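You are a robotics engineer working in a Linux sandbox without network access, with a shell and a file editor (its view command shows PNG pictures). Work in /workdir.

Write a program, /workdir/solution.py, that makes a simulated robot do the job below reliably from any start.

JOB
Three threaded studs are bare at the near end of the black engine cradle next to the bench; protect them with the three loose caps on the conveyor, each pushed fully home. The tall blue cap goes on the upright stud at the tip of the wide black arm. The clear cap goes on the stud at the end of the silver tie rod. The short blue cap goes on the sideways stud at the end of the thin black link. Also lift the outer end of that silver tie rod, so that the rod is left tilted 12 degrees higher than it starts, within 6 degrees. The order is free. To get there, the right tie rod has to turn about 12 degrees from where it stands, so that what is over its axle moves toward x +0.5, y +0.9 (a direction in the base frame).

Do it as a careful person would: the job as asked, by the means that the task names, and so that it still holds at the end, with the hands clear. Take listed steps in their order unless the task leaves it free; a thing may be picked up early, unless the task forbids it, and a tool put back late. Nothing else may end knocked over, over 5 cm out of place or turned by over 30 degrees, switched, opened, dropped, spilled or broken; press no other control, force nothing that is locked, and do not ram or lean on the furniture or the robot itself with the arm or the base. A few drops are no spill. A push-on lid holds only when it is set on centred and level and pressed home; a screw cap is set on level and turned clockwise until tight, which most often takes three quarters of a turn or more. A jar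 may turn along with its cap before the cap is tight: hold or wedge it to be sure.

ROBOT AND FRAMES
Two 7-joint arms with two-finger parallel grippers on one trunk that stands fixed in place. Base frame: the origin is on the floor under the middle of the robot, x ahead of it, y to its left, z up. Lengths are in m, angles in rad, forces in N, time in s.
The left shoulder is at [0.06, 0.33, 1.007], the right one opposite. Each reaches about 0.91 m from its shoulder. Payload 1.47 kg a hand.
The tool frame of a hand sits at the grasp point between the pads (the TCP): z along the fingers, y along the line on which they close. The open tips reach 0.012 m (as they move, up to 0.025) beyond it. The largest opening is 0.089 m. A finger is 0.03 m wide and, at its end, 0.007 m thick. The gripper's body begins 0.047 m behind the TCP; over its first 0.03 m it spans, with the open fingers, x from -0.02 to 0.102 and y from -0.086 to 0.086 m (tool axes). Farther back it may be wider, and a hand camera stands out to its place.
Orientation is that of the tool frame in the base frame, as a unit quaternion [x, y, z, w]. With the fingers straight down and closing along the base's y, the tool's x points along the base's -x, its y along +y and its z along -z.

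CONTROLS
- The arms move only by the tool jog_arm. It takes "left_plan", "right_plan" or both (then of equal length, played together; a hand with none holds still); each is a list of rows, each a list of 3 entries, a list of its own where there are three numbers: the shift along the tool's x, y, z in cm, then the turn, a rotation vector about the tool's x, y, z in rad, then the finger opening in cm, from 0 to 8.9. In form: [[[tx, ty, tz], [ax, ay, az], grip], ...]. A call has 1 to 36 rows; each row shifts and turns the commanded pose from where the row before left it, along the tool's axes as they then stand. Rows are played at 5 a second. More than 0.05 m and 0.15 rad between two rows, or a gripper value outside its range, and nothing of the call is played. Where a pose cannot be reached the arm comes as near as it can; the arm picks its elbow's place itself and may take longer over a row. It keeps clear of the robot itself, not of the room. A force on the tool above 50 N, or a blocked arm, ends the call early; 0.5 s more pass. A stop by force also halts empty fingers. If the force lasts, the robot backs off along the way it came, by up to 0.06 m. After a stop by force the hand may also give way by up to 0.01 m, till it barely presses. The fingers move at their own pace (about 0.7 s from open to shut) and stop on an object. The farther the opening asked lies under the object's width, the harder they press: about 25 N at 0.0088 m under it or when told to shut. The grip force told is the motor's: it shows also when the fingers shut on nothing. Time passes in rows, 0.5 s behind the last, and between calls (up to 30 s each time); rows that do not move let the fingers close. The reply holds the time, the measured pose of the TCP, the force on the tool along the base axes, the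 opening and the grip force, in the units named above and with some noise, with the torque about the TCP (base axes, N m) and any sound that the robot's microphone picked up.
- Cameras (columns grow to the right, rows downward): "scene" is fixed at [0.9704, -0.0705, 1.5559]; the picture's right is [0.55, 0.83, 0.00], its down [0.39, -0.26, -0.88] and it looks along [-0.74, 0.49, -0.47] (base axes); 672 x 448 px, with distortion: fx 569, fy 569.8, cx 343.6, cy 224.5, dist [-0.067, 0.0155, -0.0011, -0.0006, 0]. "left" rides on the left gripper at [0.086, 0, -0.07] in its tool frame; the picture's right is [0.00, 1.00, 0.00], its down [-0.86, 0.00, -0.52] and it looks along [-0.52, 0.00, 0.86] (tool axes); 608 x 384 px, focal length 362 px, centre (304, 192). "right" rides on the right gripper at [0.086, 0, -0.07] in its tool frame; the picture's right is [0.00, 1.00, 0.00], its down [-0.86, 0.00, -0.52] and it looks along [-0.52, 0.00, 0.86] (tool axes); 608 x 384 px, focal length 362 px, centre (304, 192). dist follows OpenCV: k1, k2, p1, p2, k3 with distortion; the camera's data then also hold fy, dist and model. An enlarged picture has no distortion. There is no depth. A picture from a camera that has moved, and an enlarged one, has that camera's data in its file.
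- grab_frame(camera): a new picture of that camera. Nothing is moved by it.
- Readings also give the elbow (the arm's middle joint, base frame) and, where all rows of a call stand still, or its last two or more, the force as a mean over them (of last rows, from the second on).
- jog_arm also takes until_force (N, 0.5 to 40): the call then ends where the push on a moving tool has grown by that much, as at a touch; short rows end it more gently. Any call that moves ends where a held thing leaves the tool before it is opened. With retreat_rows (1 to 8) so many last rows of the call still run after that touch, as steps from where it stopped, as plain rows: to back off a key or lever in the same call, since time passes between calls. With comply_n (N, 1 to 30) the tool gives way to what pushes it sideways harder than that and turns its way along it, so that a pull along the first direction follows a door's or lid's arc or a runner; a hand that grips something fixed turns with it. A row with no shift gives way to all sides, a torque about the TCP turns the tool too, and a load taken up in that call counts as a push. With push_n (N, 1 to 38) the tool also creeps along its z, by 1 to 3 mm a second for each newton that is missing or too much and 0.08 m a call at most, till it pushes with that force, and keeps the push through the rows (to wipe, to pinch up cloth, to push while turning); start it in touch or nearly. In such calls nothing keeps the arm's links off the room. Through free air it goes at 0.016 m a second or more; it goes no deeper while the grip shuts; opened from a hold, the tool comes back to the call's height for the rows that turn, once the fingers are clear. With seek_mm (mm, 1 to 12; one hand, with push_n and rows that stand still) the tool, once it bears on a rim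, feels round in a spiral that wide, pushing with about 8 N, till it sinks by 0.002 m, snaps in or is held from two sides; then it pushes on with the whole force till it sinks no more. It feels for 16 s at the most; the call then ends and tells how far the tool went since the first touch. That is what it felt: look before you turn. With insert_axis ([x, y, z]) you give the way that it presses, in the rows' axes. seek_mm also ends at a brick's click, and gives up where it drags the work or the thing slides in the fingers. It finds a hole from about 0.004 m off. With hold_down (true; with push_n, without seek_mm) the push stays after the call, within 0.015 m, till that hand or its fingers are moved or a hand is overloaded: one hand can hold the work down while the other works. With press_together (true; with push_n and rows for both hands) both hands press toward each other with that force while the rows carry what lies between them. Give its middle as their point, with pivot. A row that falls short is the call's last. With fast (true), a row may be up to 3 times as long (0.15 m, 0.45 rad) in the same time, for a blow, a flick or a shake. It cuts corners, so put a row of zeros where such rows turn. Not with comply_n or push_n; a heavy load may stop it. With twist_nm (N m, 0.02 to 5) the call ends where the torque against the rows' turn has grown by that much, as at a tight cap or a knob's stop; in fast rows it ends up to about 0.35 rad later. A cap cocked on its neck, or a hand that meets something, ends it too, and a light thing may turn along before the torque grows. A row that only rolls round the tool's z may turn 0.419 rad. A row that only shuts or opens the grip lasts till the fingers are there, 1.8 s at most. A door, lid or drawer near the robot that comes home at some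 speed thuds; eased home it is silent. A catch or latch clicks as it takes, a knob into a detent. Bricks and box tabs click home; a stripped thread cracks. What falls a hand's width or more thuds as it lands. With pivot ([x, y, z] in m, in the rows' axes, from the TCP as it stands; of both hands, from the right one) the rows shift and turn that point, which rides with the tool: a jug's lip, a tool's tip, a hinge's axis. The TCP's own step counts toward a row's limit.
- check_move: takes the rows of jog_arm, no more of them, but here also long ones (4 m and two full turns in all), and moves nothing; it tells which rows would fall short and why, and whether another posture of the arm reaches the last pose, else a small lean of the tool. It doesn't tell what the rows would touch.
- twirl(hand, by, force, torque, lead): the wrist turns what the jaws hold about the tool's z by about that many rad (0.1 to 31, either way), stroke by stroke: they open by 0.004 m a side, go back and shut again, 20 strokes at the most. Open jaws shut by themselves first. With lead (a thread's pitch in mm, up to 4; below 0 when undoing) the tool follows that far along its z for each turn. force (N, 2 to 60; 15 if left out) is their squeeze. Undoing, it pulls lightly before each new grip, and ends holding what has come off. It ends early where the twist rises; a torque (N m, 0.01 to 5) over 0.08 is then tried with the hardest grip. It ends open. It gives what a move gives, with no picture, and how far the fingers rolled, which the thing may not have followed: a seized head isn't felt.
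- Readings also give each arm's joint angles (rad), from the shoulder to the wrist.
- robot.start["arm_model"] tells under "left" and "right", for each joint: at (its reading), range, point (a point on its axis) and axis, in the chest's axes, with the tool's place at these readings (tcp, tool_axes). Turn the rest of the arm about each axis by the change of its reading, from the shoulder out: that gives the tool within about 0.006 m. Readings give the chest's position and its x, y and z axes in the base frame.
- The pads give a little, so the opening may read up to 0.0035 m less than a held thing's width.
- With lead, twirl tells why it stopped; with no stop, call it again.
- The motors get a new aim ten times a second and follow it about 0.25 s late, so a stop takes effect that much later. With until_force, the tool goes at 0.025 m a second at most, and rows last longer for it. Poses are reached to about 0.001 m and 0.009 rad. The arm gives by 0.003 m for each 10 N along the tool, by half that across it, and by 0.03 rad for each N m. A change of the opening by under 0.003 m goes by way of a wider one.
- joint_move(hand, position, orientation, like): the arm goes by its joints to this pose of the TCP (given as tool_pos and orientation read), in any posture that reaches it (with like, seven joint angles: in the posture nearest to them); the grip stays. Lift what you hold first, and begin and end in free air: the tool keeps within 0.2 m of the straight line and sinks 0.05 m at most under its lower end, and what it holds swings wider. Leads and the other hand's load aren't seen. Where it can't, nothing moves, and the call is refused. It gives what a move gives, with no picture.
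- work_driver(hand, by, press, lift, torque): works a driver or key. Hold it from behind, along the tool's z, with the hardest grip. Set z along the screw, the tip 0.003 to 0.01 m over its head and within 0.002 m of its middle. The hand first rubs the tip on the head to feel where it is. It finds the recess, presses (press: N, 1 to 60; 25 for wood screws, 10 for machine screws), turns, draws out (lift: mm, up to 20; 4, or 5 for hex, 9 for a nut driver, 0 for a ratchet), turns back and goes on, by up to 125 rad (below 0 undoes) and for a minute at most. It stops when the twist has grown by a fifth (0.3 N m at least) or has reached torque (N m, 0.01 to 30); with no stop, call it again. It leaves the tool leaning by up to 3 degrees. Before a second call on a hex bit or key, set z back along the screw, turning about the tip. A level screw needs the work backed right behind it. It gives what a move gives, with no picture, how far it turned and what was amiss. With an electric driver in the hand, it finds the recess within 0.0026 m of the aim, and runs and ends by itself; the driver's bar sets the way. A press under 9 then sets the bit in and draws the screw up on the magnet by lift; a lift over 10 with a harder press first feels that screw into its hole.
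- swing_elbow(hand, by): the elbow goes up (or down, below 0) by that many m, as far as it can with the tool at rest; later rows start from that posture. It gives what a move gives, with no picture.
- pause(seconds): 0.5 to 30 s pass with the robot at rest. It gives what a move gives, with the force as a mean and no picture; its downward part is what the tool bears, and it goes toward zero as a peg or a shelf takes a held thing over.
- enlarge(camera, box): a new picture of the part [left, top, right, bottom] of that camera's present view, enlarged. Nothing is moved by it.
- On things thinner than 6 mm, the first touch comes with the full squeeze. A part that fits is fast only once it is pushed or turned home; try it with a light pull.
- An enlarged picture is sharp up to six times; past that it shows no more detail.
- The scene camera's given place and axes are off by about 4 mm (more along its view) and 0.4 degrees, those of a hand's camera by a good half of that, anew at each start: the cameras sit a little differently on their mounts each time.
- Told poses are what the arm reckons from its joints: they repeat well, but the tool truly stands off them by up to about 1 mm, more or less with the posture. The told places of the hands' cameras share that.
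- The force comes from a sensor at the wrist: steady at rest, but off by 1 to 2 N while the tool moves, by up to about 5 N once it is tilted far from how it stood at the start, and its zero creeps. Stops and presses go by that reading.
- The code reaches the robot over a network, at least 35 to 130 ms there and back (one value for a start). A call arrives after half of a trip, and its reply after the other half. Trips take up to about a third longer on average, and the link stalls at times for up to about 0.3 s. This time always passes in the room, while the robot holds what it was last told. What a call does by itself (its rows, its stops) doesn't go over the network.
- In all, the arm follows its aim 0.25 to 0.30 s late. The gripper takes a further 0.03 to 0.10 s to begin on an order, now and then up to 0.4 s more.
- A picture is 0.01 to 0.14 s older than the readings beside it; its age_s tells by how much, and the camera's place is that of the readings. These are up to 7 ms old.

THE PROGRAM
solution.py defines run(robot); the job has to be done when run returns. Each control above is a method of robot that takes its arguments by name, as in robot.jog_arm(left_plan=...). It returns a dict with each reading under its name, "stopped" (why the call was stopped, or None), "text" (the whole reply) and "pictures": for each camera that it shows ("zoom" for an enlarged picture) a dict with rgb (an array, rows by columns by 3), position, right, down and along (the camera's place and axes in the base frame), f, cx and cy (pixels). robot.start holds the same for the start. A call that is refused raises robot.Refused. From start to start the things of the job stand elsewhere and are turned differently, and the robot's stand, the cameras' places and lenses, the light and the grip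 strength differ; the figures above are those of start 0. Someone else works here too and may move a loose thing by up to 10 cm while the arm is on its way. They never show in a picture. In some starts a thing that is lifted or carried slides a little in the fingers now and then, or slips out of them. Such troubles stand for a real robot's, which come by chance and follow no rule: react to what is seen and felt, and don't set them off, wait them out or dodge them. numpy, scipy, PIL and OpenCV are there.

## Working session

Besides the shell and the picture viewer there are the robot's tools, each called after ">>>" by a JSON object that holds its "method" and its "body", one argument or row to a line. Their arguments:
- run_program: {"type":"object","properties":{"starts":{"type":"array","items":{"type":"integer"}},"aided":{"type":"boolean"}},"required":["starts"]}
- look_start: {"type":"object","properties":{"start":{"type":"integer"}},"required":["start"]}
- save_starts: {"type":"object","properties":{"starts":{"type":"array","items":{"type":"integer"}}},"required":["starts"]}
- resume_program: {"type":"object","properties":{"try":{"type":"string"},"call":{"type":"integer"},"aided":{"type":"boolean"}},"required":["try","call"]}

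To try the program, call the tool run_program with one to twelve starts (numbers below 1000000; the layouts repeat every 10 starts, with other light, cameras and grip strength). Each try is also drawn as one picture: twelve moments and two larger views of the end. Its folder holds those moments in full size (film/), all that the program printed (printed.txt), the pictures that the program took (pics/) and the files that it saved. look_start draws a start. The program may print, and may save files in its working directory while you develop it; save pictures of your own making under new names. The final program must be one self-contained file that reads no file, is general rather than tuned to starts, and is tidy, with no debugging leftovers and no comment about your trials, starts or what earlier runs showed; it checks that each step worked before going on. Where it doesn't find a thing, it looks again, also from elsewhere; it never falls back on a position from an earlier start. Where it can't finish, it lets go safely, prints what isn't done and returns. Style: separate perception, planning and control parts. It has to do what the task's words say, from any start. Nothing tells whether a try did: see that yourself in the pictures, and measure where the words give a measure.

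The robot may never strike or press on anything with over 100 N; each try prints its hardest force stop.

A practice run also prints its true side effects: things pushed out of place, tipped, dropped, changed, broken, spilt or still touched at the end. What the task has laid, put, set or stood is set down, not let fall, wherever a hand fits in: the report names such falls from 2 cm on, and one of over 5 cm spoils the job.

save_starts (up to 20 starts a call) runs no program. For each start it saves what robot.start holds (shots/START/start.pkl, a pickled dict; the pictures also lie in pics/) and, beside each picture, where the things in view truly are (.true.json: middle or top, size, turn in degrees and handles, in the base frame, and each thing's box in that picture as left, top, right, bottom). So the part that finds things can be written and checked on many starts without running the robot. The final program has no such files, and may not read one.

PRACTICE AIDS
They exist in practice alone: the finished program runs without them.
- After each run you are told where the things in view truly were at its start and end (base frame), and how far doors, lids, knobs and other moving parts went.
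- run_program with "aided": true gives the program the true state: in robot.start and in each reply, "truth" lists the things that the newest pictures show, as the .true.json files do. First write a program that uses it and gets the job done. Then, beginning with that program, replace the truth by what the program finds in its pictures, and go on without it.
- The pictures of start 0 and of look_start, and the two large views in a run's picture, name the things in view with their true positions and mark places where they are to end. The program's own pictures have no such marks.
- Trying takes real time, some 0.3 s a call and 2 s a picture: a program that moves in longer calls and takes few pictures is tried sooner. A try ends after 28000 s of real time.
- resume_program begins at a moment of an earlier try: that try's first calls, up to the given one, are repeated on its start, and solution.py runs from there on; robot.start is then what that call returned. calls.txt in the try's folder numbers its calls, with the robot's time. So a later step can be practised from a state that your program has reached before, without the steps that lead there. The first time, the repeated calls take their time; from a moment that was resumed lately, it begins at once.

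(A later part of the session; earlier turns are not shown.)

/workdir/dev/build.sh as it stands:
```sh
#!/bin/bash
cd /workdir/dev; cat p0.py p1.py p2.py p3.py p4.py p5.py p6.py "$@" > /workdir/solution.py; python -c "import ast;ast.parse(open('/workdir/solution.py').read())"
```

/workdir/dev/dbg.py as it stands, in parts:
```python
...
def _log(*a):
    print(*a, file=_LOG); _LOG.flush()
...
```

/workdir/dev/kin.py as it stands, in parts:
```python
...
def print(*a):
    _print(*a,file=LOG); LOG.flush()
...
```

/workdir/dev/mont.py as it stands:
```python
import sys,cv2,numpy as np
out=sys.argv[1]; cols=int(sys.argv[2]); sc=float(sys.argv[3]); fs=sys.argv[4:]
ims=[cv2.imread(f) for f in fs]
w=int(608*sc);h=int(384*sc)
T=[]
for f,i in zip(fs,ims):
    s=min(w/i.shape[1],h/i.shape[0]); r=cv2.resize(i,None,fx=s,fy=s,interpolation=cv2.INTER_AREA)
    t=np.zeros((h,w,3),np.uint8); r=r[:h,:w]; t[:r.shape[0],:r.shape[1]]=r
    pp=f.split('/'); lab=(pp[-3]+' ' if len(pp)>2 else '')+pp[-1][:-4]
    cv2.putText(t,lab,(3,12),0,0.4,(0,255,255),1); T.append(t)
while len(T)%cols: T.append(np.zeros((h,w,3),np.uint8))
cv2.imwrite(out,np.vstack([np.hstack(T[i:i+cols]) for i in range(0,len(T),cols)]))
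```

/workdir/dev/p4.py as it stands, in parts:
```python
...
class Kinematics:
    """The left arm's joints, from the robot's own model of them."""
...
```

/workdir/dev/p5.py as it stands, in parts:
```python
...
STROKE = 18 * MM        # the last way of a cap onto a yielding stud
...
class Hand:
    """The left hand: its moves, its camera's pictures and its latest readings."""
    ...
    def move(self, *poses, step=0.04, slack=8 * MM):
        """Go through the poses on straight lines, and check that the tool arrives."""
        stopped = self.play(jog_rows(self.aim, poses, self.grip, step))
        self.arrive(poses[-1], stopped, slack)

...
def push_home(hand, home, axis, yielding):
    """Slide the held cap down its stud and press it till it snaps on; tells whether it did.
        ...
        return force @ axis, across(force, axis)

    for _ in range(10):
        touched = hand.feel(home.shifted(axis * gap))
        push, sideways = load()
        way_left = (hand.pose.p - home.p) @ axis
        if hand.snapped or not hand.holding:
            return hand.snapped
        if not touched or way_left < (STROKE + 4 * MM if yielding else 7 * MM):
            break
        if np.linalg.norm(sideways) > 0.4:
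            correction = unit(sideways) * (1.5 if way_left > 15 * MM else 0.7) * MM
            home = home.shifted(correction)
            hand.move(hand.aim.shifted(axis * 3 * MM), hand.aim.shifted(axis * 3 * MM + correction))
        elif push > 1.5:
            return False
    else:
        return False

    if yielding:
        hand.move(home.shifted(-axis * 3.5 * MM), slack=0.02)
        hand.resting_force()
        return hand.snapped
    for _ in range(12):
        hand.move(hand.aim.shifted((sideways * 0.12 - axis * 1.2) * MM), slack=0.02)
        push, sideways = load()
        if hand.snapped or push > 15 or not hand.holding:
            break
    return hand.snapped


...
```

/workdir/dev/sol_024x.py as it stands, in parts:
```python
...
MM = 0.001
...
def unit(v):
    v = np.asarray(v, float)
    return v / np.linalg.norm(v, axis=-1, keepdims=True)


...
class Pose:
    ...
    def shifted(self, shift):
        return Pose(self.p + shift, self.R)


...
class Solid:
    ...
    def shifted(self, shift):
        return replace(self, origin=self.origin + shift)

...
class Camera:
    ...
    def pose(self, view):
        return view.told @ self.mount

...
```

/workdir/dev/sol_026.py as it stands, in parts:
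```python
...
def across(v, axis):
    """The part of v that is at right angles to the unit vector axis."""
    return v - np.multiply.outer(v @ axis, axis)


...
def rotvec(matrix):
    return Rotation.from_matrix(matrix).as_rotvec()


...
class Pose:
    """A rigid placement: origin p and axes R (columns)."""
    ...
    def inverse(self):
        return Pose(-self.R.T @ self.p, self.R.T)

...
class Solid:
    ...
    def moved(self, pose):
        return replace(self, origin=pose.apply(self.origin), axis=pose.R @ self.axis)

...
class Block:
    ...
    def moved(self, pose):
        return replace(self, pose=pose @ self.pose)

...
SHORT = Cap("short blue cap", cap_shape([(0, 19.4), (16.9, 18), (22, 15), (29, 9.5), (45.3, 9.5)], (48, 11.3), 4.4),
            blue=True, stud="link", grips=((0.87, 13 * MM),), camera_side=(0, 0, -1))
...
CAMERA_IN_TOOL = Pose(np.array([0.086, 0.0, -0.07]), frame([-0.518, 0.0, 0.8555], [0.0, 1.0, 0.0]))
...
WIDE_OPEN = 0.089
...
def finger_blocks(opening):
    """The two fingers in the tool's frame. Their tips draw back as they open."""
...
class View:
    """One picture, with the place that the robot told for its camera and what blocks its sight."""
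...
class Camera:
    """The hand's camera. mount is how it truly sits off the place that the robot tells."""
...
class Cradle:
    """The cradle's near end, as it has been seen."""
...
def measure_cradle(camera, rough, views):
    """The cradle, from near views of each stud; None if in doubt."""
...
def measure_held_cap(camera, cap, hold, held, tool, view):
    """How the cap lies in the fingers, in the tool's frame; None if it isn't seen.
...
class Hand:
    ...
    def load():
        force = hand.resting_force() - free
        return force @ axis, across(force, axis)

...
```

```bash
cd /workdir; cp dev/sol_026.py solution.py; cat runs/027_start48221/pics/163_zoom.json; echo; cat dev/dv.py | head -40; grep -n -E "SEE (measure_cradle|measure_held)|mount" runs/028_start48221/log.txt | cut -c1-260; grep -n -A22 "JOB line_up short" runs/028_start48221/log.txt | cut -c1-200
```

```text
{"position": [0.262, 0.462, 0.9622], "right": [-0.9965, 0.0827, -0.0093], "down": [0.0054, 0.1768, 0.9842], "along": [0.083, 0.9808, -0.1766], "f": 452.6, "cx": 301.5, "cy": 143.8, "age_s": 0.037}
import pickle,sys,glob,time,json
def load(s): 
    dy,out=pickle.load(open(f'/workdir/runs/009_start{s}/views.pkl','rb'))
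    d={}
    for tag,pic,p,R in out: d.setdefault(tag,[]).append(View(pic,[b.moved(Pose(p,R)) for b in finger_blocks(WIDE_OPEN)]))
    return dy,d
def draw(view,cam,solids,spacing=1.5*MM,col=(0,0,255),img=None,masks=()):
    if img is None: img=np.ascontiguousarray((np.clip(view.rgb,0,1)**0.7*255).astype(np.uint8)[...,::-1])
    c=cam.pose(view); P,T=joint_outline(solids,c.p,spacing,masks)
    for u,v in view.project(c,P)[0]:
        if 0<=u<img.shape[1]-1 and 0<=v<img.shape[0]-1: cv2.circle(img,(int(u*16),int(v*16)),12,col,-1,cv2.LINE_AA,4)
    return img
def crop(img,view,cam,P,w=300,h=300):
    u,v=view.project(cam.pose(view),P)[0]; l=int(np.clip(u-w/2,0,img.shape[1]-w)); t=int(np.clip(v-h/2,0,img.shape[0]-h)); return img[t:t+h,l:l+w]
def tile(ims,cols,path='/workdir/pics/a.png',sc=1):
    ims=list(ims)
    while len(ims)%cols: ims.append(ims[0]*0)
    m=np.vstack([np.hstack(ims[i:i+cols]) for i in range(0,len(ims),cols)])
    if sc!=1: m=cv2.resize(m,None,fx=sc,fy=sc,interpolation=cv2.INTER_AREA)
    cv2.imwrite(path,m)
np.set_printoptions(precision=4,suppress=True,linewidth=170)
45:SEE measure_cradle  [0.5756 0.5329 1.0269] 0.04 [0.5756 0.5329 1.0269] [-0.    -0.002  1.   ] [0.4146 0.6074 0.9452] [-0.207 -0.694  0.69 ] [0.2801 0.6962 0.9911] [-0.079 -0.986 -0.147] sup [0.92, 0.87, 0.79] lift 0.0 13.2s
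46:    mount [ 0.5863 -0.8639  5.5157] [-0.028   0.0407  0.0423]
76:SEE measure_held_cap tall blue cap [-0.0001 -0.0015  0.0737] [-0.007  0.017 -1.   ] sup [0.89, 0.89, 0.86, 0.71, 0.82, 0.89, 0.54, 0.6, 0.72, 0.89, 0.73, 0.64, 0.53]  2.4s
81:SEE measure_held_cap tall blue cap [ 0.0008 -0.0005  0.0725] [-0.006  0.006 -1.   ] sup [0.91, 0.91, 0.89, 0.72, 0.9, 0.91, 0.54, 0.58, 0.68, 0.91, 0.76, 0.73, 0.62]  1.6s
143:SEE measure_held_cap clear cap [ 0.0006 -0.0007  0.0668] [-0.006  0.009 -1.   ] sup [0.88, 0.86, 0.85, 0.72, 0.85, 0.88, 0.64, 0.66, 0.79, 0.88, 0.88, 0.62, 0.61]  1.6s
148:SEE measure_held_cap clear cap [ 0.0012 -0.0005  0.0679] [-0.006  0.01  -1.   ] sup [0.87, 0.86, 0.87, 0.66, 0.87, 0.87, 0.56, 0.64, 0.87, 0.87, 0.71, 0.5, 0.52]  1.5s
174:SEE measure_held_cap short blue cap [-0.0368  0.001   0.0442] [ 0.77  -0.015 -0.638] sup [0.82, 0.54, 0.81, 0.82, 0.8, 0.84, 0.72, 0.72, 0.72, 0.83, 0.84, 0.68, 0.71]  0.9s
179:SEE measure_held_cap short blue cap [-0.037  -0.0005  0.0418] [ 0.753  0.006 -0.658] sup [0.78, 0.7, 0.68, 0.8, 0.67, 0.8, 0.77, 0.76, 0.71, 0.8, 0.81, 0.8, 0.65]  0.9s
182:SEE measure_held_cap short blue cap [-0.0371 -0.0007  0.0421] [ 0.75   0.007 -0.661] sup [0.78, 0.73, 0.79, 0.78, 0.76, 0.79, 0.75, 0.75, 0.64, 0.8, 0.76, 0.78, 0.77]  0.8s
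172:JOB line_up short blue cap
173-  134 t229.1 enlarge 
174-SEE measure_held_cap short blue cap [-0.0368  0.001   0.0442] [ 0.77  -0.015 -0.638] sup [0.82, 0.54, 0.81, 0.82, 0.8, 0.84, 0.72, 0.72, 0.72, 0.83, 0.84, 0.68, 0.71]  0.9s
175-  135 t233.1 jog_a8 [0.3279 0.4106 1.1958] F [ 0.9  0.  -0.3] w 0.0204    12.2 s[0.328,0.42,1.163]1 t[0.397,0.567,1.022]35 b[0.575,0.533,1.066]0
176-  136 t238.2 joint0 [0.27   0.57   1.1966] F [ 0.8 -0.2 -0.2] w 0.0204 [-0.8 -1.   0.2  2.4 -0.5  1.1 -2.2]   12.2 s[0.273,0.604,1.193]97 t[0.397,0.567,1.022]35 b[0.575,0.533,1.066]0
177-  137 t240.8 jog_a6 [0.2701 0.5712 0.9833] F [ 0.5 -0.2 -0.5] w 0.02    12.2 s[0.273,0.605,0.98]96 t[0.397,0.567,1.022]35 b[0.575,0.533,1.066]0
178-  138 t240.8 enlarge 
179-SEE measure_held_cap short blue cap [-0.037  -0.0005  0.0418] [ 0.753  0.006 -0.658] sup [0.78, 0.7, 0.68, 0.8, 0.67, 0.8, 0.77, 0.76, 0.71, 0.8, 0.81, 0.8, 0.65]  0.9s
180-  139 t242.5 jog_a1 [0.2698 0.5721 0.9798] F [ 0.3 -0.6 -0.2] w 0.02    12.2 s[0.272,0.606,0.978]97 t[0.397,0.567,1.022]35 b[0.575,0.533,1.066]0
181-  140 t242.5 enlarge 
182-SEE measure_held_cap short blue cap [-0.0371 -0.0007  0.0421] [ 0.75   0.007 -0.661] sup [0.78, 0.73, 0.79, 0.78, 0.76, 0.79, 0.75, 0.75, 0.64, 0.8, 0.76, 0.78, 0.77]  0.8s
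183-  141 t244.2 jog_a1 [0.27   0.5719 0.9797] F [ 0.6 -0.5 -0.4] w 0.02    12.2 s[0.273,0.606,0.978]98 t[0.397,0.567,1.022]35 b[0.575,0.533,1.066]0
184-  142 t245.3 pause0 [0.2699 0.5719 0.9797] F [ 0.7 -0.6 -0.3] w 0.02    12.2 s[0.272,0.606,0.978]98 t[0.397,0.567,1.022]35 b[0.575,0.533,1.066]0
185-  143 t248.7 jog_a15u [0.2746 0.6313 0.9891] F [ 0.9  1.1 -1.5] w 0.02   stopped in row 14 (left hand): the force on the tool changed 12.2 s[0.277,0.665,0.987]97 t[0.397,0.567,1.022]35 b[0.575,0.5
186-  144 t249.8 pause0 [0.2745 0.6311 0.9892] F [ 0.8  0.  -2.6] w 0.02    12.1 s[0.277,0.665,0.987]97 t[0.397,0.567,1.022]35 b[0.575,0.533,1.066]0
187-  145 t250.8 jog_a2 [0.2743 0.6283 0.9887] F [ 0.7 -0.1 -0.9] w 0.02    12.1 s[0.277,0.662,0.987]97 t[0.397,0.567,1.022]35 b[0.575,0.533,1.066]0
188-  146 t252.2 jog_a4u [0.275  0.6382 0.9886] F [ 1.4  0.5 -2.7] w 0.02  snap stopped in row 4 (left hand): the force on the tool changed  12.1 s[0.277,0.672,0.987]99 t[0.397,0.567,1.022]35 b[0.575,
189-  147 t253.3 pause0 [0.275  0.6382 0.9886] F [ 0.7  2.5 -3.5] w 0.0196    12.0 s[0.277,0.672,0.987]99 t[0.397,0.567,1.022]35 b[0.575,0.533,1.066]0
190-JOB let_go
191-  148 t254.5 jog_a1 [0.2753 0.637  0.9895] F [ 1.   0.2 -0.1] w 0.0496    12.0 s[0.277,0.672,0.987]99 t[0.397,0.567,1.022]35 b[0.575,0.533,1.066]0
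192-  149 t255.7 jog_a3 [0.2721 0.599  1.0219] F [ 0.4  0.  -0.4] w 0.0496    12.0 s[0.277,0.672,0.987]99 t[0.397,0.567,1.022]35 b[0.575,0.533,1.066]0
193-JOB inspect
194-JOB look_at_stud tall blue cap
```

```bash
cd /workdir; cat > dev/a14.py <<'E'
import sys,json,glob
exec(open('/workdir/dev/sol_026.py').read())
np.set_printoptions(precision=4,suppress=True,linewidth=170)
D=sys.argv[1]+'/pics/'
def pic(n):
    f=glob.glob(D+f'{n:03d}_*.png')[0]; p=json.load(open(f[:-3]+'json')); p['rgb']=cv2.imread(f)[...,::-1]; return p
def view(n,opening=WIDE_OPEN):
    v=View(pic(n)); tool=v.told@CAMERA_IN_TOOL.inverse(); v.masks=[b.moved(tool) for b in finger_blocks(opening)]; v.tool=tool; return v
cam=Camera(); rough=Cradle(Pose(np.array([0.575,0.533,1.027])))
c=measure_cradle(cam,rough,{'arm':[view(n) for n in (11,16,19,22)],'rod':[view(n) for n in (25,30,36)],'link':[view(n) for n in (41,46,51)]})
for k,s in c.studs.items(): print(k,s.origin,s.axis)
print(cam.mount.p*1000,np.degrees(rotvec(cam.mount.R)))
hold=next(SHORT.holds); held=hold; st=c.studs['link']
for n in (158,163,196,198,235):
    v=view(n,0.02); held=measure_held_cap(cam,SHORT,hold,held,v.tool,v); w=held.moved(v.tool)
    print(n,'tool',v.tool.p,'held',held.origin,held.axis,'tip',held.tip,'world',w.origin,w.axis,'off',across(w.origin-st.origin,st.axis)*1000,across(w.tip-st.origin,st.axis)*1000)
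E
python dev/a14.py runs/027_start48221; python dev/mont.py /tmp/m.png 2 1.0 runs/027_start48221/pics/{158,163,198,235}_zoom.png
```

```text
arm [0.5755 0.5326 1.0272] [-0.0008 -0.0014  1.    ]
rod [0.4146 0.6076 0.9454] [-0.2065 -0.6945  0.6892]
link [0.2802 0.6964 0.9907] [-0.0773 -0.9858 -0.1489]
[ 0.5326 -0.8591  5.3939] [-0.0323  0.049   0.0379]
158 tool [0.3276 0.4115 0.8935] held [-0.0382  0.0004  0.0438] [ 0.7716 -0.0072 -0.636 ] tip [-0.0012  0.      0.0133] world [0.328  0.4206 0.8361] [-0.0076  0.0081  0.9999] off [  70.3744   11.2726 -111.1923] [ 69.4295   4.268  -64.3114]
163 tool [0.2709 0.571  0.9805] held [-0.0373  0.0001  0.0429] [ 0.7789  0.0006 -0.6272] tip [0.0001 0.0001 0.0128] world [0.2755 0.6277 0.9801] [-0.0805 -0.9821 -0.1701] off [ 0.6979 -0.0322 -0.1493] [ 0.5419  0.134  -1.1685]
196 tool [0.27   0.5716 0.98  ] held [-0.0379  0.0001  0.0415] [ 0.7631  0.0009 -0.6463] tip [-0.0013  0.0001  0.0104] world [0.2741 0.6276 0.9803] [-0.0744 -0.9884 -0.1321] off [-0.6458  0.049   0.011 ] [-0.5097 -0.0827  0.8126]
198 tool [0.2709 0.5719 0.9779] held [-0.0376  0.0001  0.0414] [ 0.7616  0.0015 -0.6481] tip [-0.0011  0.0001  0.0103] world [0.2745 0.6277 0.9794] [-0.0671 -0.9858 -0.154 ] off [-0.2936  0.1562 -0.8823] [ 0.1941  0.1553 -1.1295]
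235 tool [0.2704 0.5718 0.9782] held [-0.0367  0.0002  0.0411] [ 0.7464  0.0016 -0.6655] tip [-0.0009  0.0003  0.0091] world [0.2743 0.6268 0.9794] [-0.0749 -0.9881 -0.1341] off [-0.4075  0.1401 -0.7165] [-0.2952  0.0246 -0.0098]
```

View /tmp/m.png

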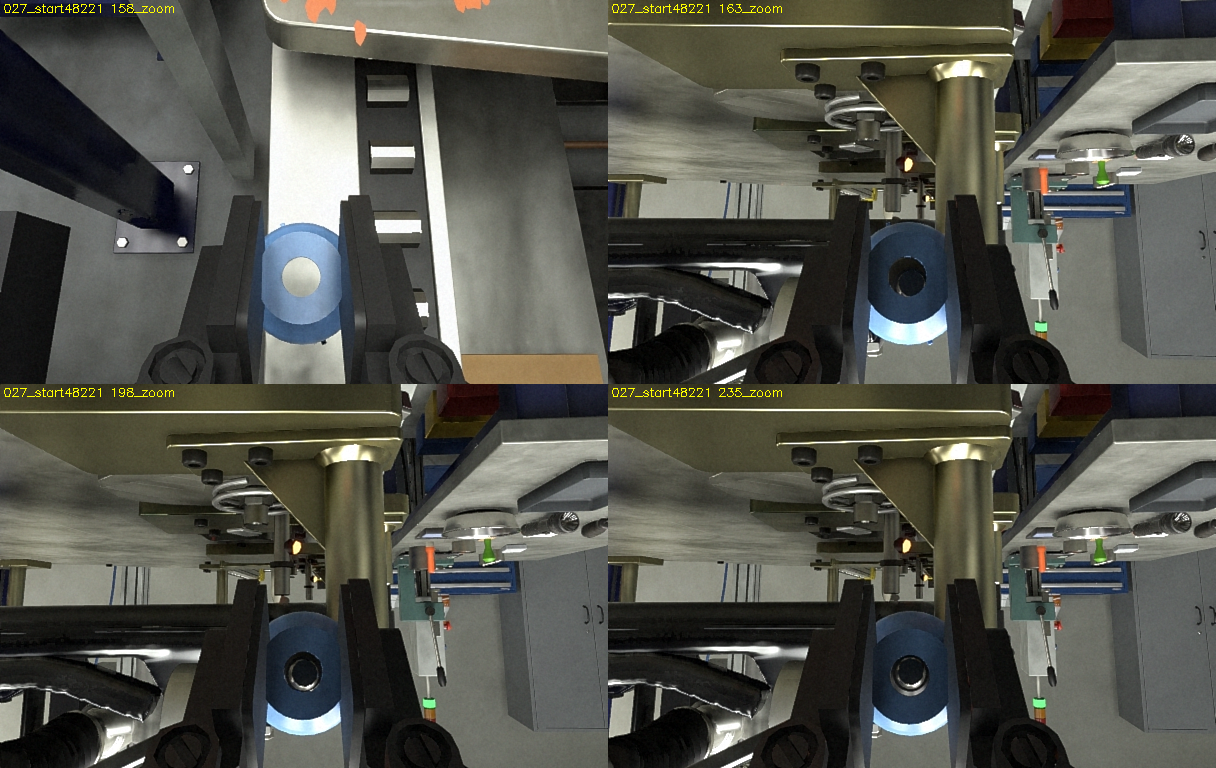

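```bash
cd /workdir; cat > dev/x7.py <<'E'


def run(robot):
    kin = Kinematics(robot.start) if "arm_model" in robot.start else None
    hand = Hand(robot, kin); hand.grip = 0.0
    _log('start', hand.pose.p, hand.force, [ (t['name'], t['centre']) for t in robot.start.get('truth', []) if 'cap' in t['name']])
    axis = unit([-0.0773, -0.9858, -0.1489])
    home = hand.pose.shifted(-axis * 69.6 * MM)
    _log('home', home.p)
    _log(push_home(hand, home, axis, False))
E
dev/build.sh dbg.py x7.py
```

```text
(no output)
```

>>> {"method": "resume_program", "body": {
  "try": "027_start48221",
  "call": 172,
  "aided": true
}}

```text
start 48221: the program ran to its end; ended at 315 s after 31 calls; force stops 0; side effects: right link cap is still touched; right tie cap does not stay where it was left; picture: runs/029_start48221/film.png
truly, at the start (base frame, m): right ball joint stud middle [0.575, 0.533, 1.043], turned to -0.0 degrees (shut -180.0, open 180.0); right tie rod stud middle [0.411, 0.598, 0.954], turned to 0.0 degrees (shut -180.0, open 180.0); right link stud middle [0.278, 0.683, 0.989], turned to 0.0 degrees (shut -180.0, open 180.0); right tie rod middle [0.443, 0.674, 0.98], turned to -0.1 degrees (shut 0.0, open 20.0); right stabiliser link middle [0.398, 0.704, 1.046], turned to -0.0 degrees (shut 0.0, open 70.0)
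truly, at the end (base frame, m): right ball joint stud middle [0.575, 0.533, 1.043], turned to -0.0 degrees (shut -180.0, open 180.0); right tie rod stud middle [0.402, 0.582, 0.995], turned to -0.0 degrees (shut -180.0, open 180.0); right link stud middle [0.278, 0.683, 0.989], turned to -0.0 degrees (shut -180.0, open 180.0); right tie rod middle [0.436, 0.661, 1.005], turned to 10.2 degrees (shut 0.0, open 20.0); short link cap middle [0.278, 0.672, 0.987], turned -165.0 degrees; tie rod cap middle [0.398, 0.569, 1.014], turned -30.0 degrees; right stabiliser link middle [0.398, 0.704, 1.046], turned to -0.0 degrees (shut 0.0, open 70.0); right control arm middle [0.564, 0.725, 1.018], turned to -0.1 degrees (shut 0.0, open 14.0); ball joint cap middle [0.575, 0.533, 1.066], turned -90.0 degrees
truly, parts that move: right ball joint stud turns from -180 (shut) to 180 (open) degrees: -0 at the start, -0 to -0 on the way, -0 at the end; right tie rod stud turns from -180 (shut) to 180 (open) degrees: 0 at the start, 0 to 0 on the way, -0 at the end; right link stud turns from -180 (shut) to 180 (open) degrees: 0 at the start, 0 to 0 on the way, -0 at the end; right tie rod turns from 0 (shut) to 20 (open) degrees: -0.1 at the start, -0.2 to 12.9 on the way, 10.2 at the end; right stabiliser link turns from 0 (shut) to 70 (open) degrees: -0 at the start, -0 to -0 on the way, -0 at the end; right control arm turns from 0 (shut) to 14 (open) degrees: -0.1 at the start, -0.1 to -0.1 on the way, -0.1 at the end
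```

```bash
cd /workdir; cp dev/sol_026.py solution.py; sed -E 's/stopped in row ([0-9]+) .left hand.: the force on the tool changed/STOP\1/; s/b\[0.575[^ ]*//' runs/029_start48221/log.txt | cut -c1-190
```

```text
start [0.2709 0.5715 0.977 ] [0.8 0.1 0. ] [('short link cap', [0.273, 0.606, 0.977]), ('tie rod cap', [0.398, 0.568, 1.018]), ('ball joint cap', [0.575, 0.533, 1.066])]
home [0.2763 0.6401 0.9874]
  2 t282.2 pause0 [0.271  0.5716 0.9771] F [ 0.5 -0.6  0.1] w 0.0192    11.2 s[0.273,0.606,0.977]98 t[0.398,0.568,1.018]36 
  3 t285.6 jog_a15u [0.2755 0.6289 0.9867] F [ 0.4 -0.2 -0.1] w 0.0192   STOP14 11.2 s[0.278,0.663,0.986]96 t[0.398,0.568,1.018]36 
  4 t286.6 pause0 [0.2755 0.6289 0.9865] F [ 0.3 -0.1  0.3] w 0.0192    11.2 s[0.278,0.663,0.986]96 t[0.398,0.568,1.018]36 
  5 t287.6 jog_a4u [0.2756 0.6308 0.9871] F [-0.4  0.2  1. ] w 0.0192   STOP2  11.1 s[0.278,0.665,0.986]96 t[0.398,0.568,1.018]36 
  6 t288.7 pause0 [0.2755 0.6304 0.9867] F [ 0.  -0.5  1.9] w 0.0192    11.1 s[0.278,0.664,0.986]96 t[0.398,0.568,1.018]36 
  7 t289.7 jog_a2 [0.2742 0.6275 0.9856] F [0.6 0.4 0. ] w 0.0192    11.1 s[0.276,0.661,0.985]96 t[0.398,0.568,1.017]36 
  8 t290.8 jog_a4u [0.2753 0.6308 0.9873] F [-0.3  0.8 -0.1] w 0.0192   STOP3  11.0 s[0.278,0.665,0.986]96 t[0.398,0.568,1.017]36 
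  9 t291.9 pause0 [0.2753 0.6307 0.9873] F [ 0.4 -0.3  0. ] w 0.0192    11.0 s[0.278,0.664,0.986]96 t[0.398,0.568,1.017]36 
  10 t292.9 jog_a3u [0.2753 0.6323 0.9875] F [-0.9  2.1  0.4] w 0.0192   STOP2  11.0 s[0.277,0.666,0.987]96 t[0.398,0.568,1.017]36 
  11 t294.0 pause0 [0.2756 0.6313 0.9872] F [-0.5 -0.1  1.2] w 0.0192    10.9 s[0.278,0.665,0.987]96 t[0.398,0.568,1.017]36 
  12 t295.0 jog_a2 [0.2751 0.6285 0.9869] F [ 1.3 -0.1 -0.2] w 0.0192    10.9 s[0.277,0.662,0.986]96 t[0.398,0.568,1.017]36 
  13 t296.1 jog_a3u [0.2752 0.6323 0.9873] F [ 0.7  0.9 -0.1] w 0.0192   STOP3  10.9 s[0.277,0.666,0.987]96 t[0.398,0.568,1.017]36 
  14 t297.1 pause0 [0.2752 0.6321 0.9873] F [1.  0.3 0.1] w 0.0192    10.8 s[0.277,0.666,0.987]96 t[0.398,0.568,1.017]36 
  15 t298.1 jog_a2 [0.2756 0.6286 0.9868] F [-0.2  0.  -0.9] w 0.0192    10.8 s[0.278,0.662,0.986]96 t[0.398,0.568,1.016]36 
  16 t299.2 jog_a3u [0.2753 0.632  0.9877] F [-0.9  1.8  0.6] w 0.0192   STOP3  10.8 s[0.277,0.666,0.987]97 t[0.398,0.568,1.016]36 
  17 t300.3 pause0 [0.2754 0.6314 0.9871] F [-0.5 -0.5  0.7] w 0.0192    10.7 s[0.278,0.665,0.987]97 t[0.398,0.568,1.016]36 
  18 t301.3 jog_a2 [0.2746 0.6285 0.9872] F [ 0.5  0.3 -0.4] w 0.0192    10.7 s[0.277,0.662,0.986]96 t[0.398,0.568,1.016]36 
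  19 t302.4 jog_a4u [0.275  0.6318 0.9873] F [0.1 0.2 0.1] w 0.0192   STOP3  10.7 s[0.277,0.666,0.987]96 t[0.398,0.568,1.016]36 
  20 t303.4 pause0 [0.275  0.6316 0.9872] F [ 0.4 -0.1  0.1] w 0.0192    10.6 s[0.277,0.665,0.987]96 t[0.398,0.568,1.016]36 
  21 t304.5 jog_a3u [0.2748 0.6325 0.9876] F [ 0.5  0.1 -0.3] w 0.0192   STOP2  10.6 s[0.277,0.666,0.987]96 t[0.398,0.568,1.015]36 
  22 t305.5 pause0 [0.2749 0.6324 0.9876] F [0.8 0.2 0. ] w 0.0192    10.5 s[0.277,0.666,0.987]96 t[0.398,0.568,1.015]36 
  23 t306.6 jog_a3u [0.2748 0.6343 0.988 ] F [ 1.1  0.5 -0.6] w 0.0192   STOP3  10.5 s[0.277,0.668,0.987]96 t[0.398,0.568,1.015]36 
  24 t307.7 pause0 [0.2749 0.6345 0.988 ] F [ 1.  -0.4 -0.2] w 0.0192    10.5 s[0.277,0.668,0.987]96 t[0.398,0.568,1.015]36 
  25 t308.5 jog_a1 [0.2754 0.6357 0.9878] F [ 0.  -0.7 -0.1] w 0.0192    10.4 s[0.278,0.669,0.987]96 t[0.398,0.568,1.015]36 
  26 t309.6 pause0 [0.2754 0.6357 0.9879] F [ 0.2  0.  -0.2] w 0.0192    10.4 s[0.278,0.669,0.987]96 t[0.398,0.568,1.014]36 
  27 t310.4 jog_a1 [0.2751 0.6364 0.9878] F [ 1.  -0.6 -0.2] w 0.0192    10.4 s[0.277,0.67,0.987]96 t[0.398,0.568,1.014]36 
  28 t311.4 pause0 [0.275  0.6364 0.9879] F [ 0.9 -0.5 -0.4] w 0.0192    10.3 s[0.277,0.67,0.987]96 t[0.398,0.569,1.014]37 
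  29 t312.2 jog_a1 [0.2753 0.6371 0.988 ] F [ 0.1 -2.2  0.1] w 0.0192    10.3 s[0.278,0.671,0.987]97 t[0.398,0.569,1.014]37 
  30 t313.3 pause0 [0.2754 0.6372 0.988 ] F [-0.1 -1.8 -0.4] w 0.0192    10.3 s[0.278,0.671,0.987]96 t[0.398,0.569,1.014]37 
  31 t314.1 jog_a1 [0.2754 0.6378 0.9877] F [-0.4 -5.4 -0.3] w 0.0192  snap  10.2 s[0.278,0.672,0.987]97 t[0.398,0.569,1.014]37 
  32 t315.1 pause0 [0.2754 0.6379 0.9876] F [-1.4 -6.1 -0.2] w 0.0192    10.2 s[0.278,0.672,0.987]98 t[0.398,0.569,1.014]37 
True
```

View /workdir/runs/029_start48221/film.png

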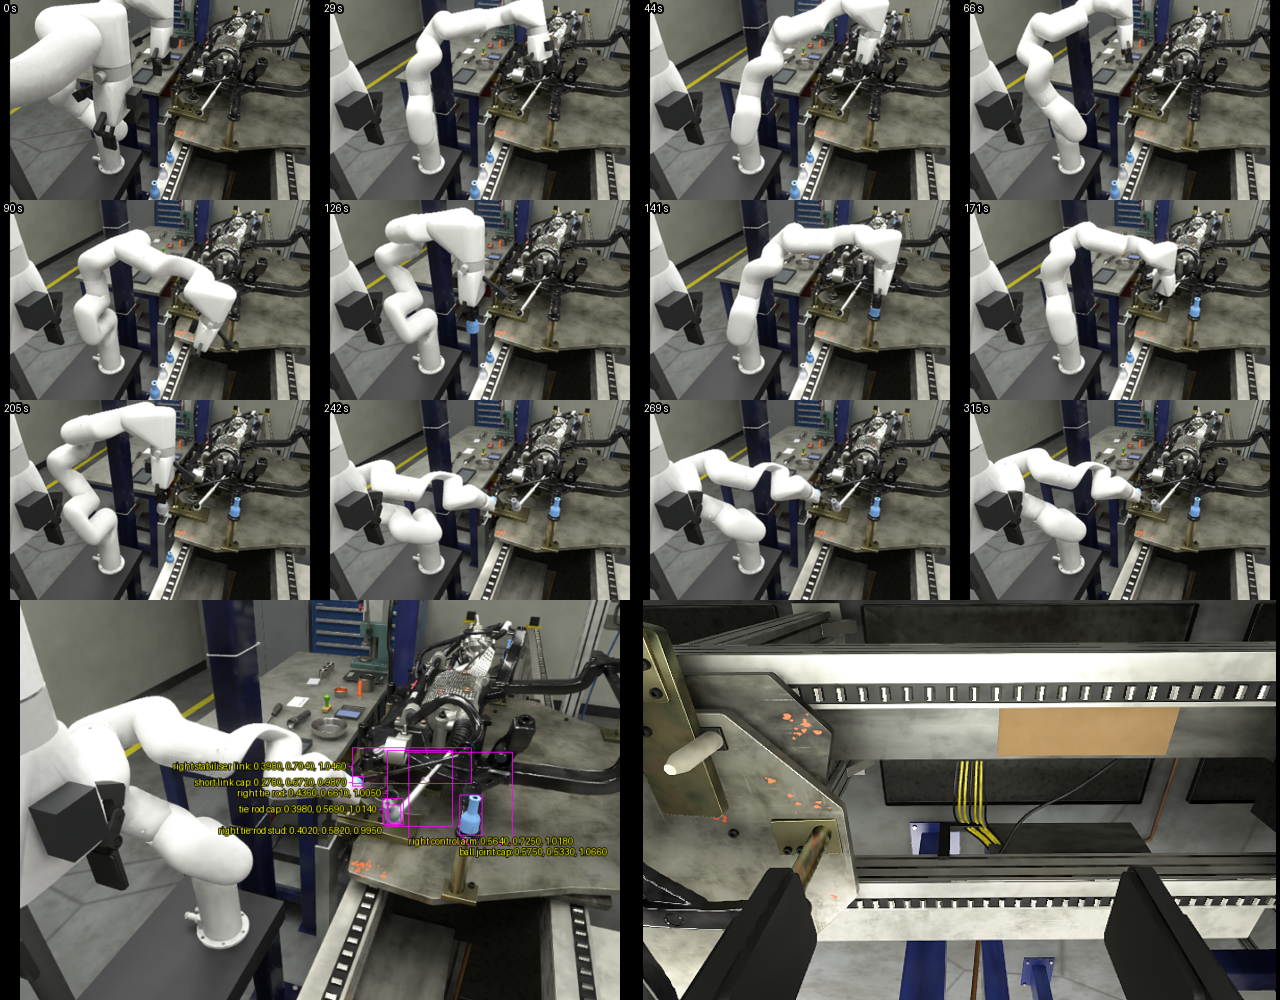

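```bash
cd /workdir; for d in runs/026_* runs/027_*; do echo -n "$(grep -c grab $d/calls.txt) "; done; echo
cd dev; python - <<'E'
s=open('p5.py').read()
old='''        if not touched or way_left < (STROKE + 4 * MM if yielding else 7 * MM):
            break
'''
new='''        only_rubs = way_left < 12 * MM and push < 1.0
        if not touched or only_rubs or way_left < (STROKE + 4 * MM if yielding else 7 * MM):
            break
'''
assert old in s
s=s.replace(old,new)
old='''    for _ in range(12):
        hand.move(hand.aim.shifted((sideways'''
assert old in s
s=s.replace(old,old.replace('12','16'))
open('p5.py','w').write(s)
E
./build.sh dbg.py x7.py
```

```text
5 5 5 5 5 5 5 5 5 5 5 5 5 5 5 5 5 5 5 5 5 5 
```

>>> {"method": "resume_program", "body": {
  "try": "027_start48221",
  "call": 139,
  "aided": true
}}

```text
start 48221: the program ran to its end; ended at 272 s after 26 calls; force stops 0; side effects: right link cap is still touched; right tie cap does not stay where it was left; picture: runs/030_start48221/film.png
truly, at the start (base frame, m): right ball joint stud middle [0.575, 0.533, 1.043], turned to -0.0 degrees (shut -180.0, open 180.0); right tie rod stud middle [0.411, 0.598, 0.954], turned to 0.0 degrees (shut -180.0, open 180.0); right link stud middle [0.278, 0.683, 0.989], turned to 0.0 degrees (shut -180.0, open 180.0); right tie rod middle [0.443, 0.674, 0.98], turned to -0.1 degrees (shut 0.0, open 20.0); right stabiliser link middle [0.398, 0.704, 1.046], turned to -0.0 degrees (shut 0.0, open 70.0)
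truly, at the end (base frame, m): right ball joint stud middle [0.575, 0.533, 1.043], turned to -0.0 degrees (shut -180.0, open 180.0); right tie rod stud middle [0.401, 0.581, 0.999], turned to -0.0 degrees (shut -180.0, open 180.0); right link stud middle [0.278, 0.683, 0.989], turned to 0.0 degrees (shut -180.0, open 180.0); right tie rod middle [0.435, 0.659, 1.008], turned to 11.2 degrees (shut 0.0, open 20.0); short link cap middle [0.278, 0.672, 0.987], turned -158.0 degrees; tie rod cap middle [0.398, 0.568, 1.018], turned -30.0 degrees; right stabiliser link middle [0.398, 0.704, 1.046], turned to -0.0 degrees (shut 0.0, open 70.0); right control arm middle [0.564, 0.725, 1.018], turned to -0.1 degrees (shut 0.0, open 14.0); ball joint cap middle [0.575, 0.533, 1.066], turned -90.0 degrees
truly, parts that move: right ball joint stud turns from -180 (shut) to 180 (open) degrees: -0 at the start, -0 to -0 on the way, -0 at the end; right tie rod stud turns from -180 (shut) to 180 (open) degrees: 0 at the start, 0 to 0 on the way, -0 at the end; right link stud turns from -180 (shut) to 180 (open) degrees: 0 at the start, 0 to 0 on the way, 0 at the end; right tie rod turns from 0 (shut) to 20 (open) degrees: -0.1 at the start, -0.2 to 12.9 on the way, 11.2 at the end; right stabiliser link turns from 0 (shut) to 70 (open) degrees: -0 at the start, -0 to -0 on the way, -0 at the end; right control arm turns from 0 (shut) to 14 (open) degrees: -0.1 at the start, -0.1 to -0.1 on the way, -0.1 at the end
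```

```bash
cd /workdir; cp dev/sol_026.py solution.py; sed -E 's/stopped in row ([0-9]+) .left hand.: the force on the tool changed/STOP\1/; s/t\[0.39.*//' runs/030_start48221/log.txt | cut -c1-150
```

```text
start [0.2708 0.5706 0.98  ] [ 0.3 -0.3  0.1] [('short link cap', [0.273, 0.605, 0.977]), ('tie rod cap', [0.398, 0.567, 1.022]), ('ball joint cap', [
home [0.2762 0.6392 0.9904]
  2 t245.2 pause0 [0.2707 0.5706 0.9799] F [ 0.8 -0.4 -0.1] w 0.0208    12.1 s[0.273,0.605,0.977]98 
  3 t248.3 jog_a15u [0.2753 0.6252 0.9879] F [ 0.2  0.4 -1. ] w 0.02   STOP13 12.1 s[0.278,0.66,0.985]95 
  4 t249.4 pause0 [0.2751 0.6253 0.9882] F [ 0.   0.  -2.6] w 0.02    12.0 s[0.277,0.66,0.985]95 
  5 t250.4 jog_a2 [0.2749 0.6225 0.9876] F [ 0.2 -0.1 -0.9] w 0.02    12.0 s[0.277,0.657,0.985]95 
  6 t251.6 jog_a5u [0.2747 0.6271 0.9881] F [ 0.5  0.4 -0.8] w 0.02   STOP3  12.0 s[0.277,0.662,0.986]95 
  7 t252.6 pause0 [0.2747 0.6269 0.988 ] F [ 1.   0.1 -0.3] w 0.02    11.9 s[0.277,0.661,0.986]95 
  8 t253.6 jog_a4u [0.2752 0.6272 0.988 ] F [ 0.7 -0.5 -0.7] w 0.02   STOP2  11.9 s[0.278,0.662,0.986]96 
  9 t254.7 pause0 [0.275  0.6275 0.988 ] F [0.8 0.1 0. ] w 0.02    11.8 s[0.277,0.662,0.986]96 
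  10 t255.5 jog_a1 [0.2749 0.6286 0.9883] F [ 0.7 -0.4  0.5] w 0.02    11.8 s[0.277,0.663,0.986]96 
  11 t256.6 pause0 [0.2749 0.6286 0.9883] F [0.4 0.  0.4] w 0.02    11.8 s[0.277,0.663,0.986]96 
  12 t257.4 jog_a1 [0.2751 0.6293 0.9882] F [-0.3 -1.8  0.5] w 0.02    11.7 s[0.277,0.664,0.986]96 
  13 t258.5 pause0 [0.2751 0.6295 0.9883] F [-0.3 -1.   0.5] w 0.02    11.7 s[0.277,0.664,0.986]96 
  14 t259.3 jog_a1 [0.275  0.6299 0.9887] F [-0.5 -3.5 -0.7] w 0.02    11.7 s[0.277,0.664,0.986]96 
  15 t260.3 pause0 [0.275  0.6308 0.9889] F [-1.2 -2.1 -1.7] w 0.02    11.6 s[0.277,0.665,0.987]96 
  16 t261.1 jog_a1 [0.2751 0.6312 0.9889] F [-1.6 -3.2 -0.5] w 0.02    11.6 s[0.277,0.666,0.987]96 
  17 t262.2 pause0 [0.2751 0.6319 0.9891] F [-0.3 -1.7 -0.8] w 0.02    11.6 s[0.277,0.666,0.987]96 
  18 t263.0 jog_a1 [0.275  0.6327 0.9892] F [-0.8 -2.4 -0.6] w 0.02    11.5 s[0.277,0.667,0.987]96 
  19 t264.1 pause0 [0.2751 0.6332 0.9893] F [-0.7 -0.9 -0.7] w 0.02    11.5 s[0.277,0.668,0.987]96 
  20 t264.9 jog_a1 [0.2749 0.6337 0.9895] F [ 0.4 -1.8 -0.8] w 0.02    11.5 s[0.277,0.668,0.987]96 
  21 t265.9 pause0 [0.2748 0.6341 0.9895] F [ 0.8 -0.4 -0.6] w 0.02    11.4 s[0.277,0.668,0.987]96 
  22 t266.7 jog_a1 [0.2754 0.6356 0.9894] F [-0.2 -1.3  0. ] w 0.02    11.4 s[0.278,0.67,0.987]96 
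  23 t267.8 pause0 [0.2754 0.6358 0.9894] F [ 0.2  0.1 -0.5] w 0.02    11.4 s[0.278,0.67,0.987]96 
  24 t268.6 jog_a1 [0.2749 0.636  0.9897] F [ 0.8 -1.4 -0.6] w 0.02    11.3 s[0.277,0.67,0.987]96 
  25 t269.6 pause0 [0.2748 0.6361 0.9897] F [ 1.1 -1.4 -0.6] w 0.02    11.3 s[0.277,0.671,0.987]96 
  26 t270.4 jog_a1 [0.2752 0.6375 0.9894] F [ 0.8 -3.2 -1.3] w 0.02  snap  11.3 s[0.278,0.672,0.987]97 
  27 t271.5 pause0 [0.2752 0.6375 0.9894] F [ 0.5 -3.7 -1. ] w 0.02    11.2 s[0.278,0.672,0.987]97 
True
```

```bash
cd /workdir; dev/build.sh; diff solution.py dev/sol_026.py; cp solution.py dev/sol_031.py; awk 'length>120' solution.py | wc -l
```

```text
1157,1158c1157
<         only_rubs = way_left < 12 * MM and push < 1.0
<         if not touched or only_rubs or way_left < (STROKE + 4 * MM if yielding else 7 * MM):
---
>         if not touched or way_left < (STROKE + 4 * MM if yielding else 7 * MM):
1173c1172
<     for _ in range(16):
---
>     for _ in range(12):
0
```

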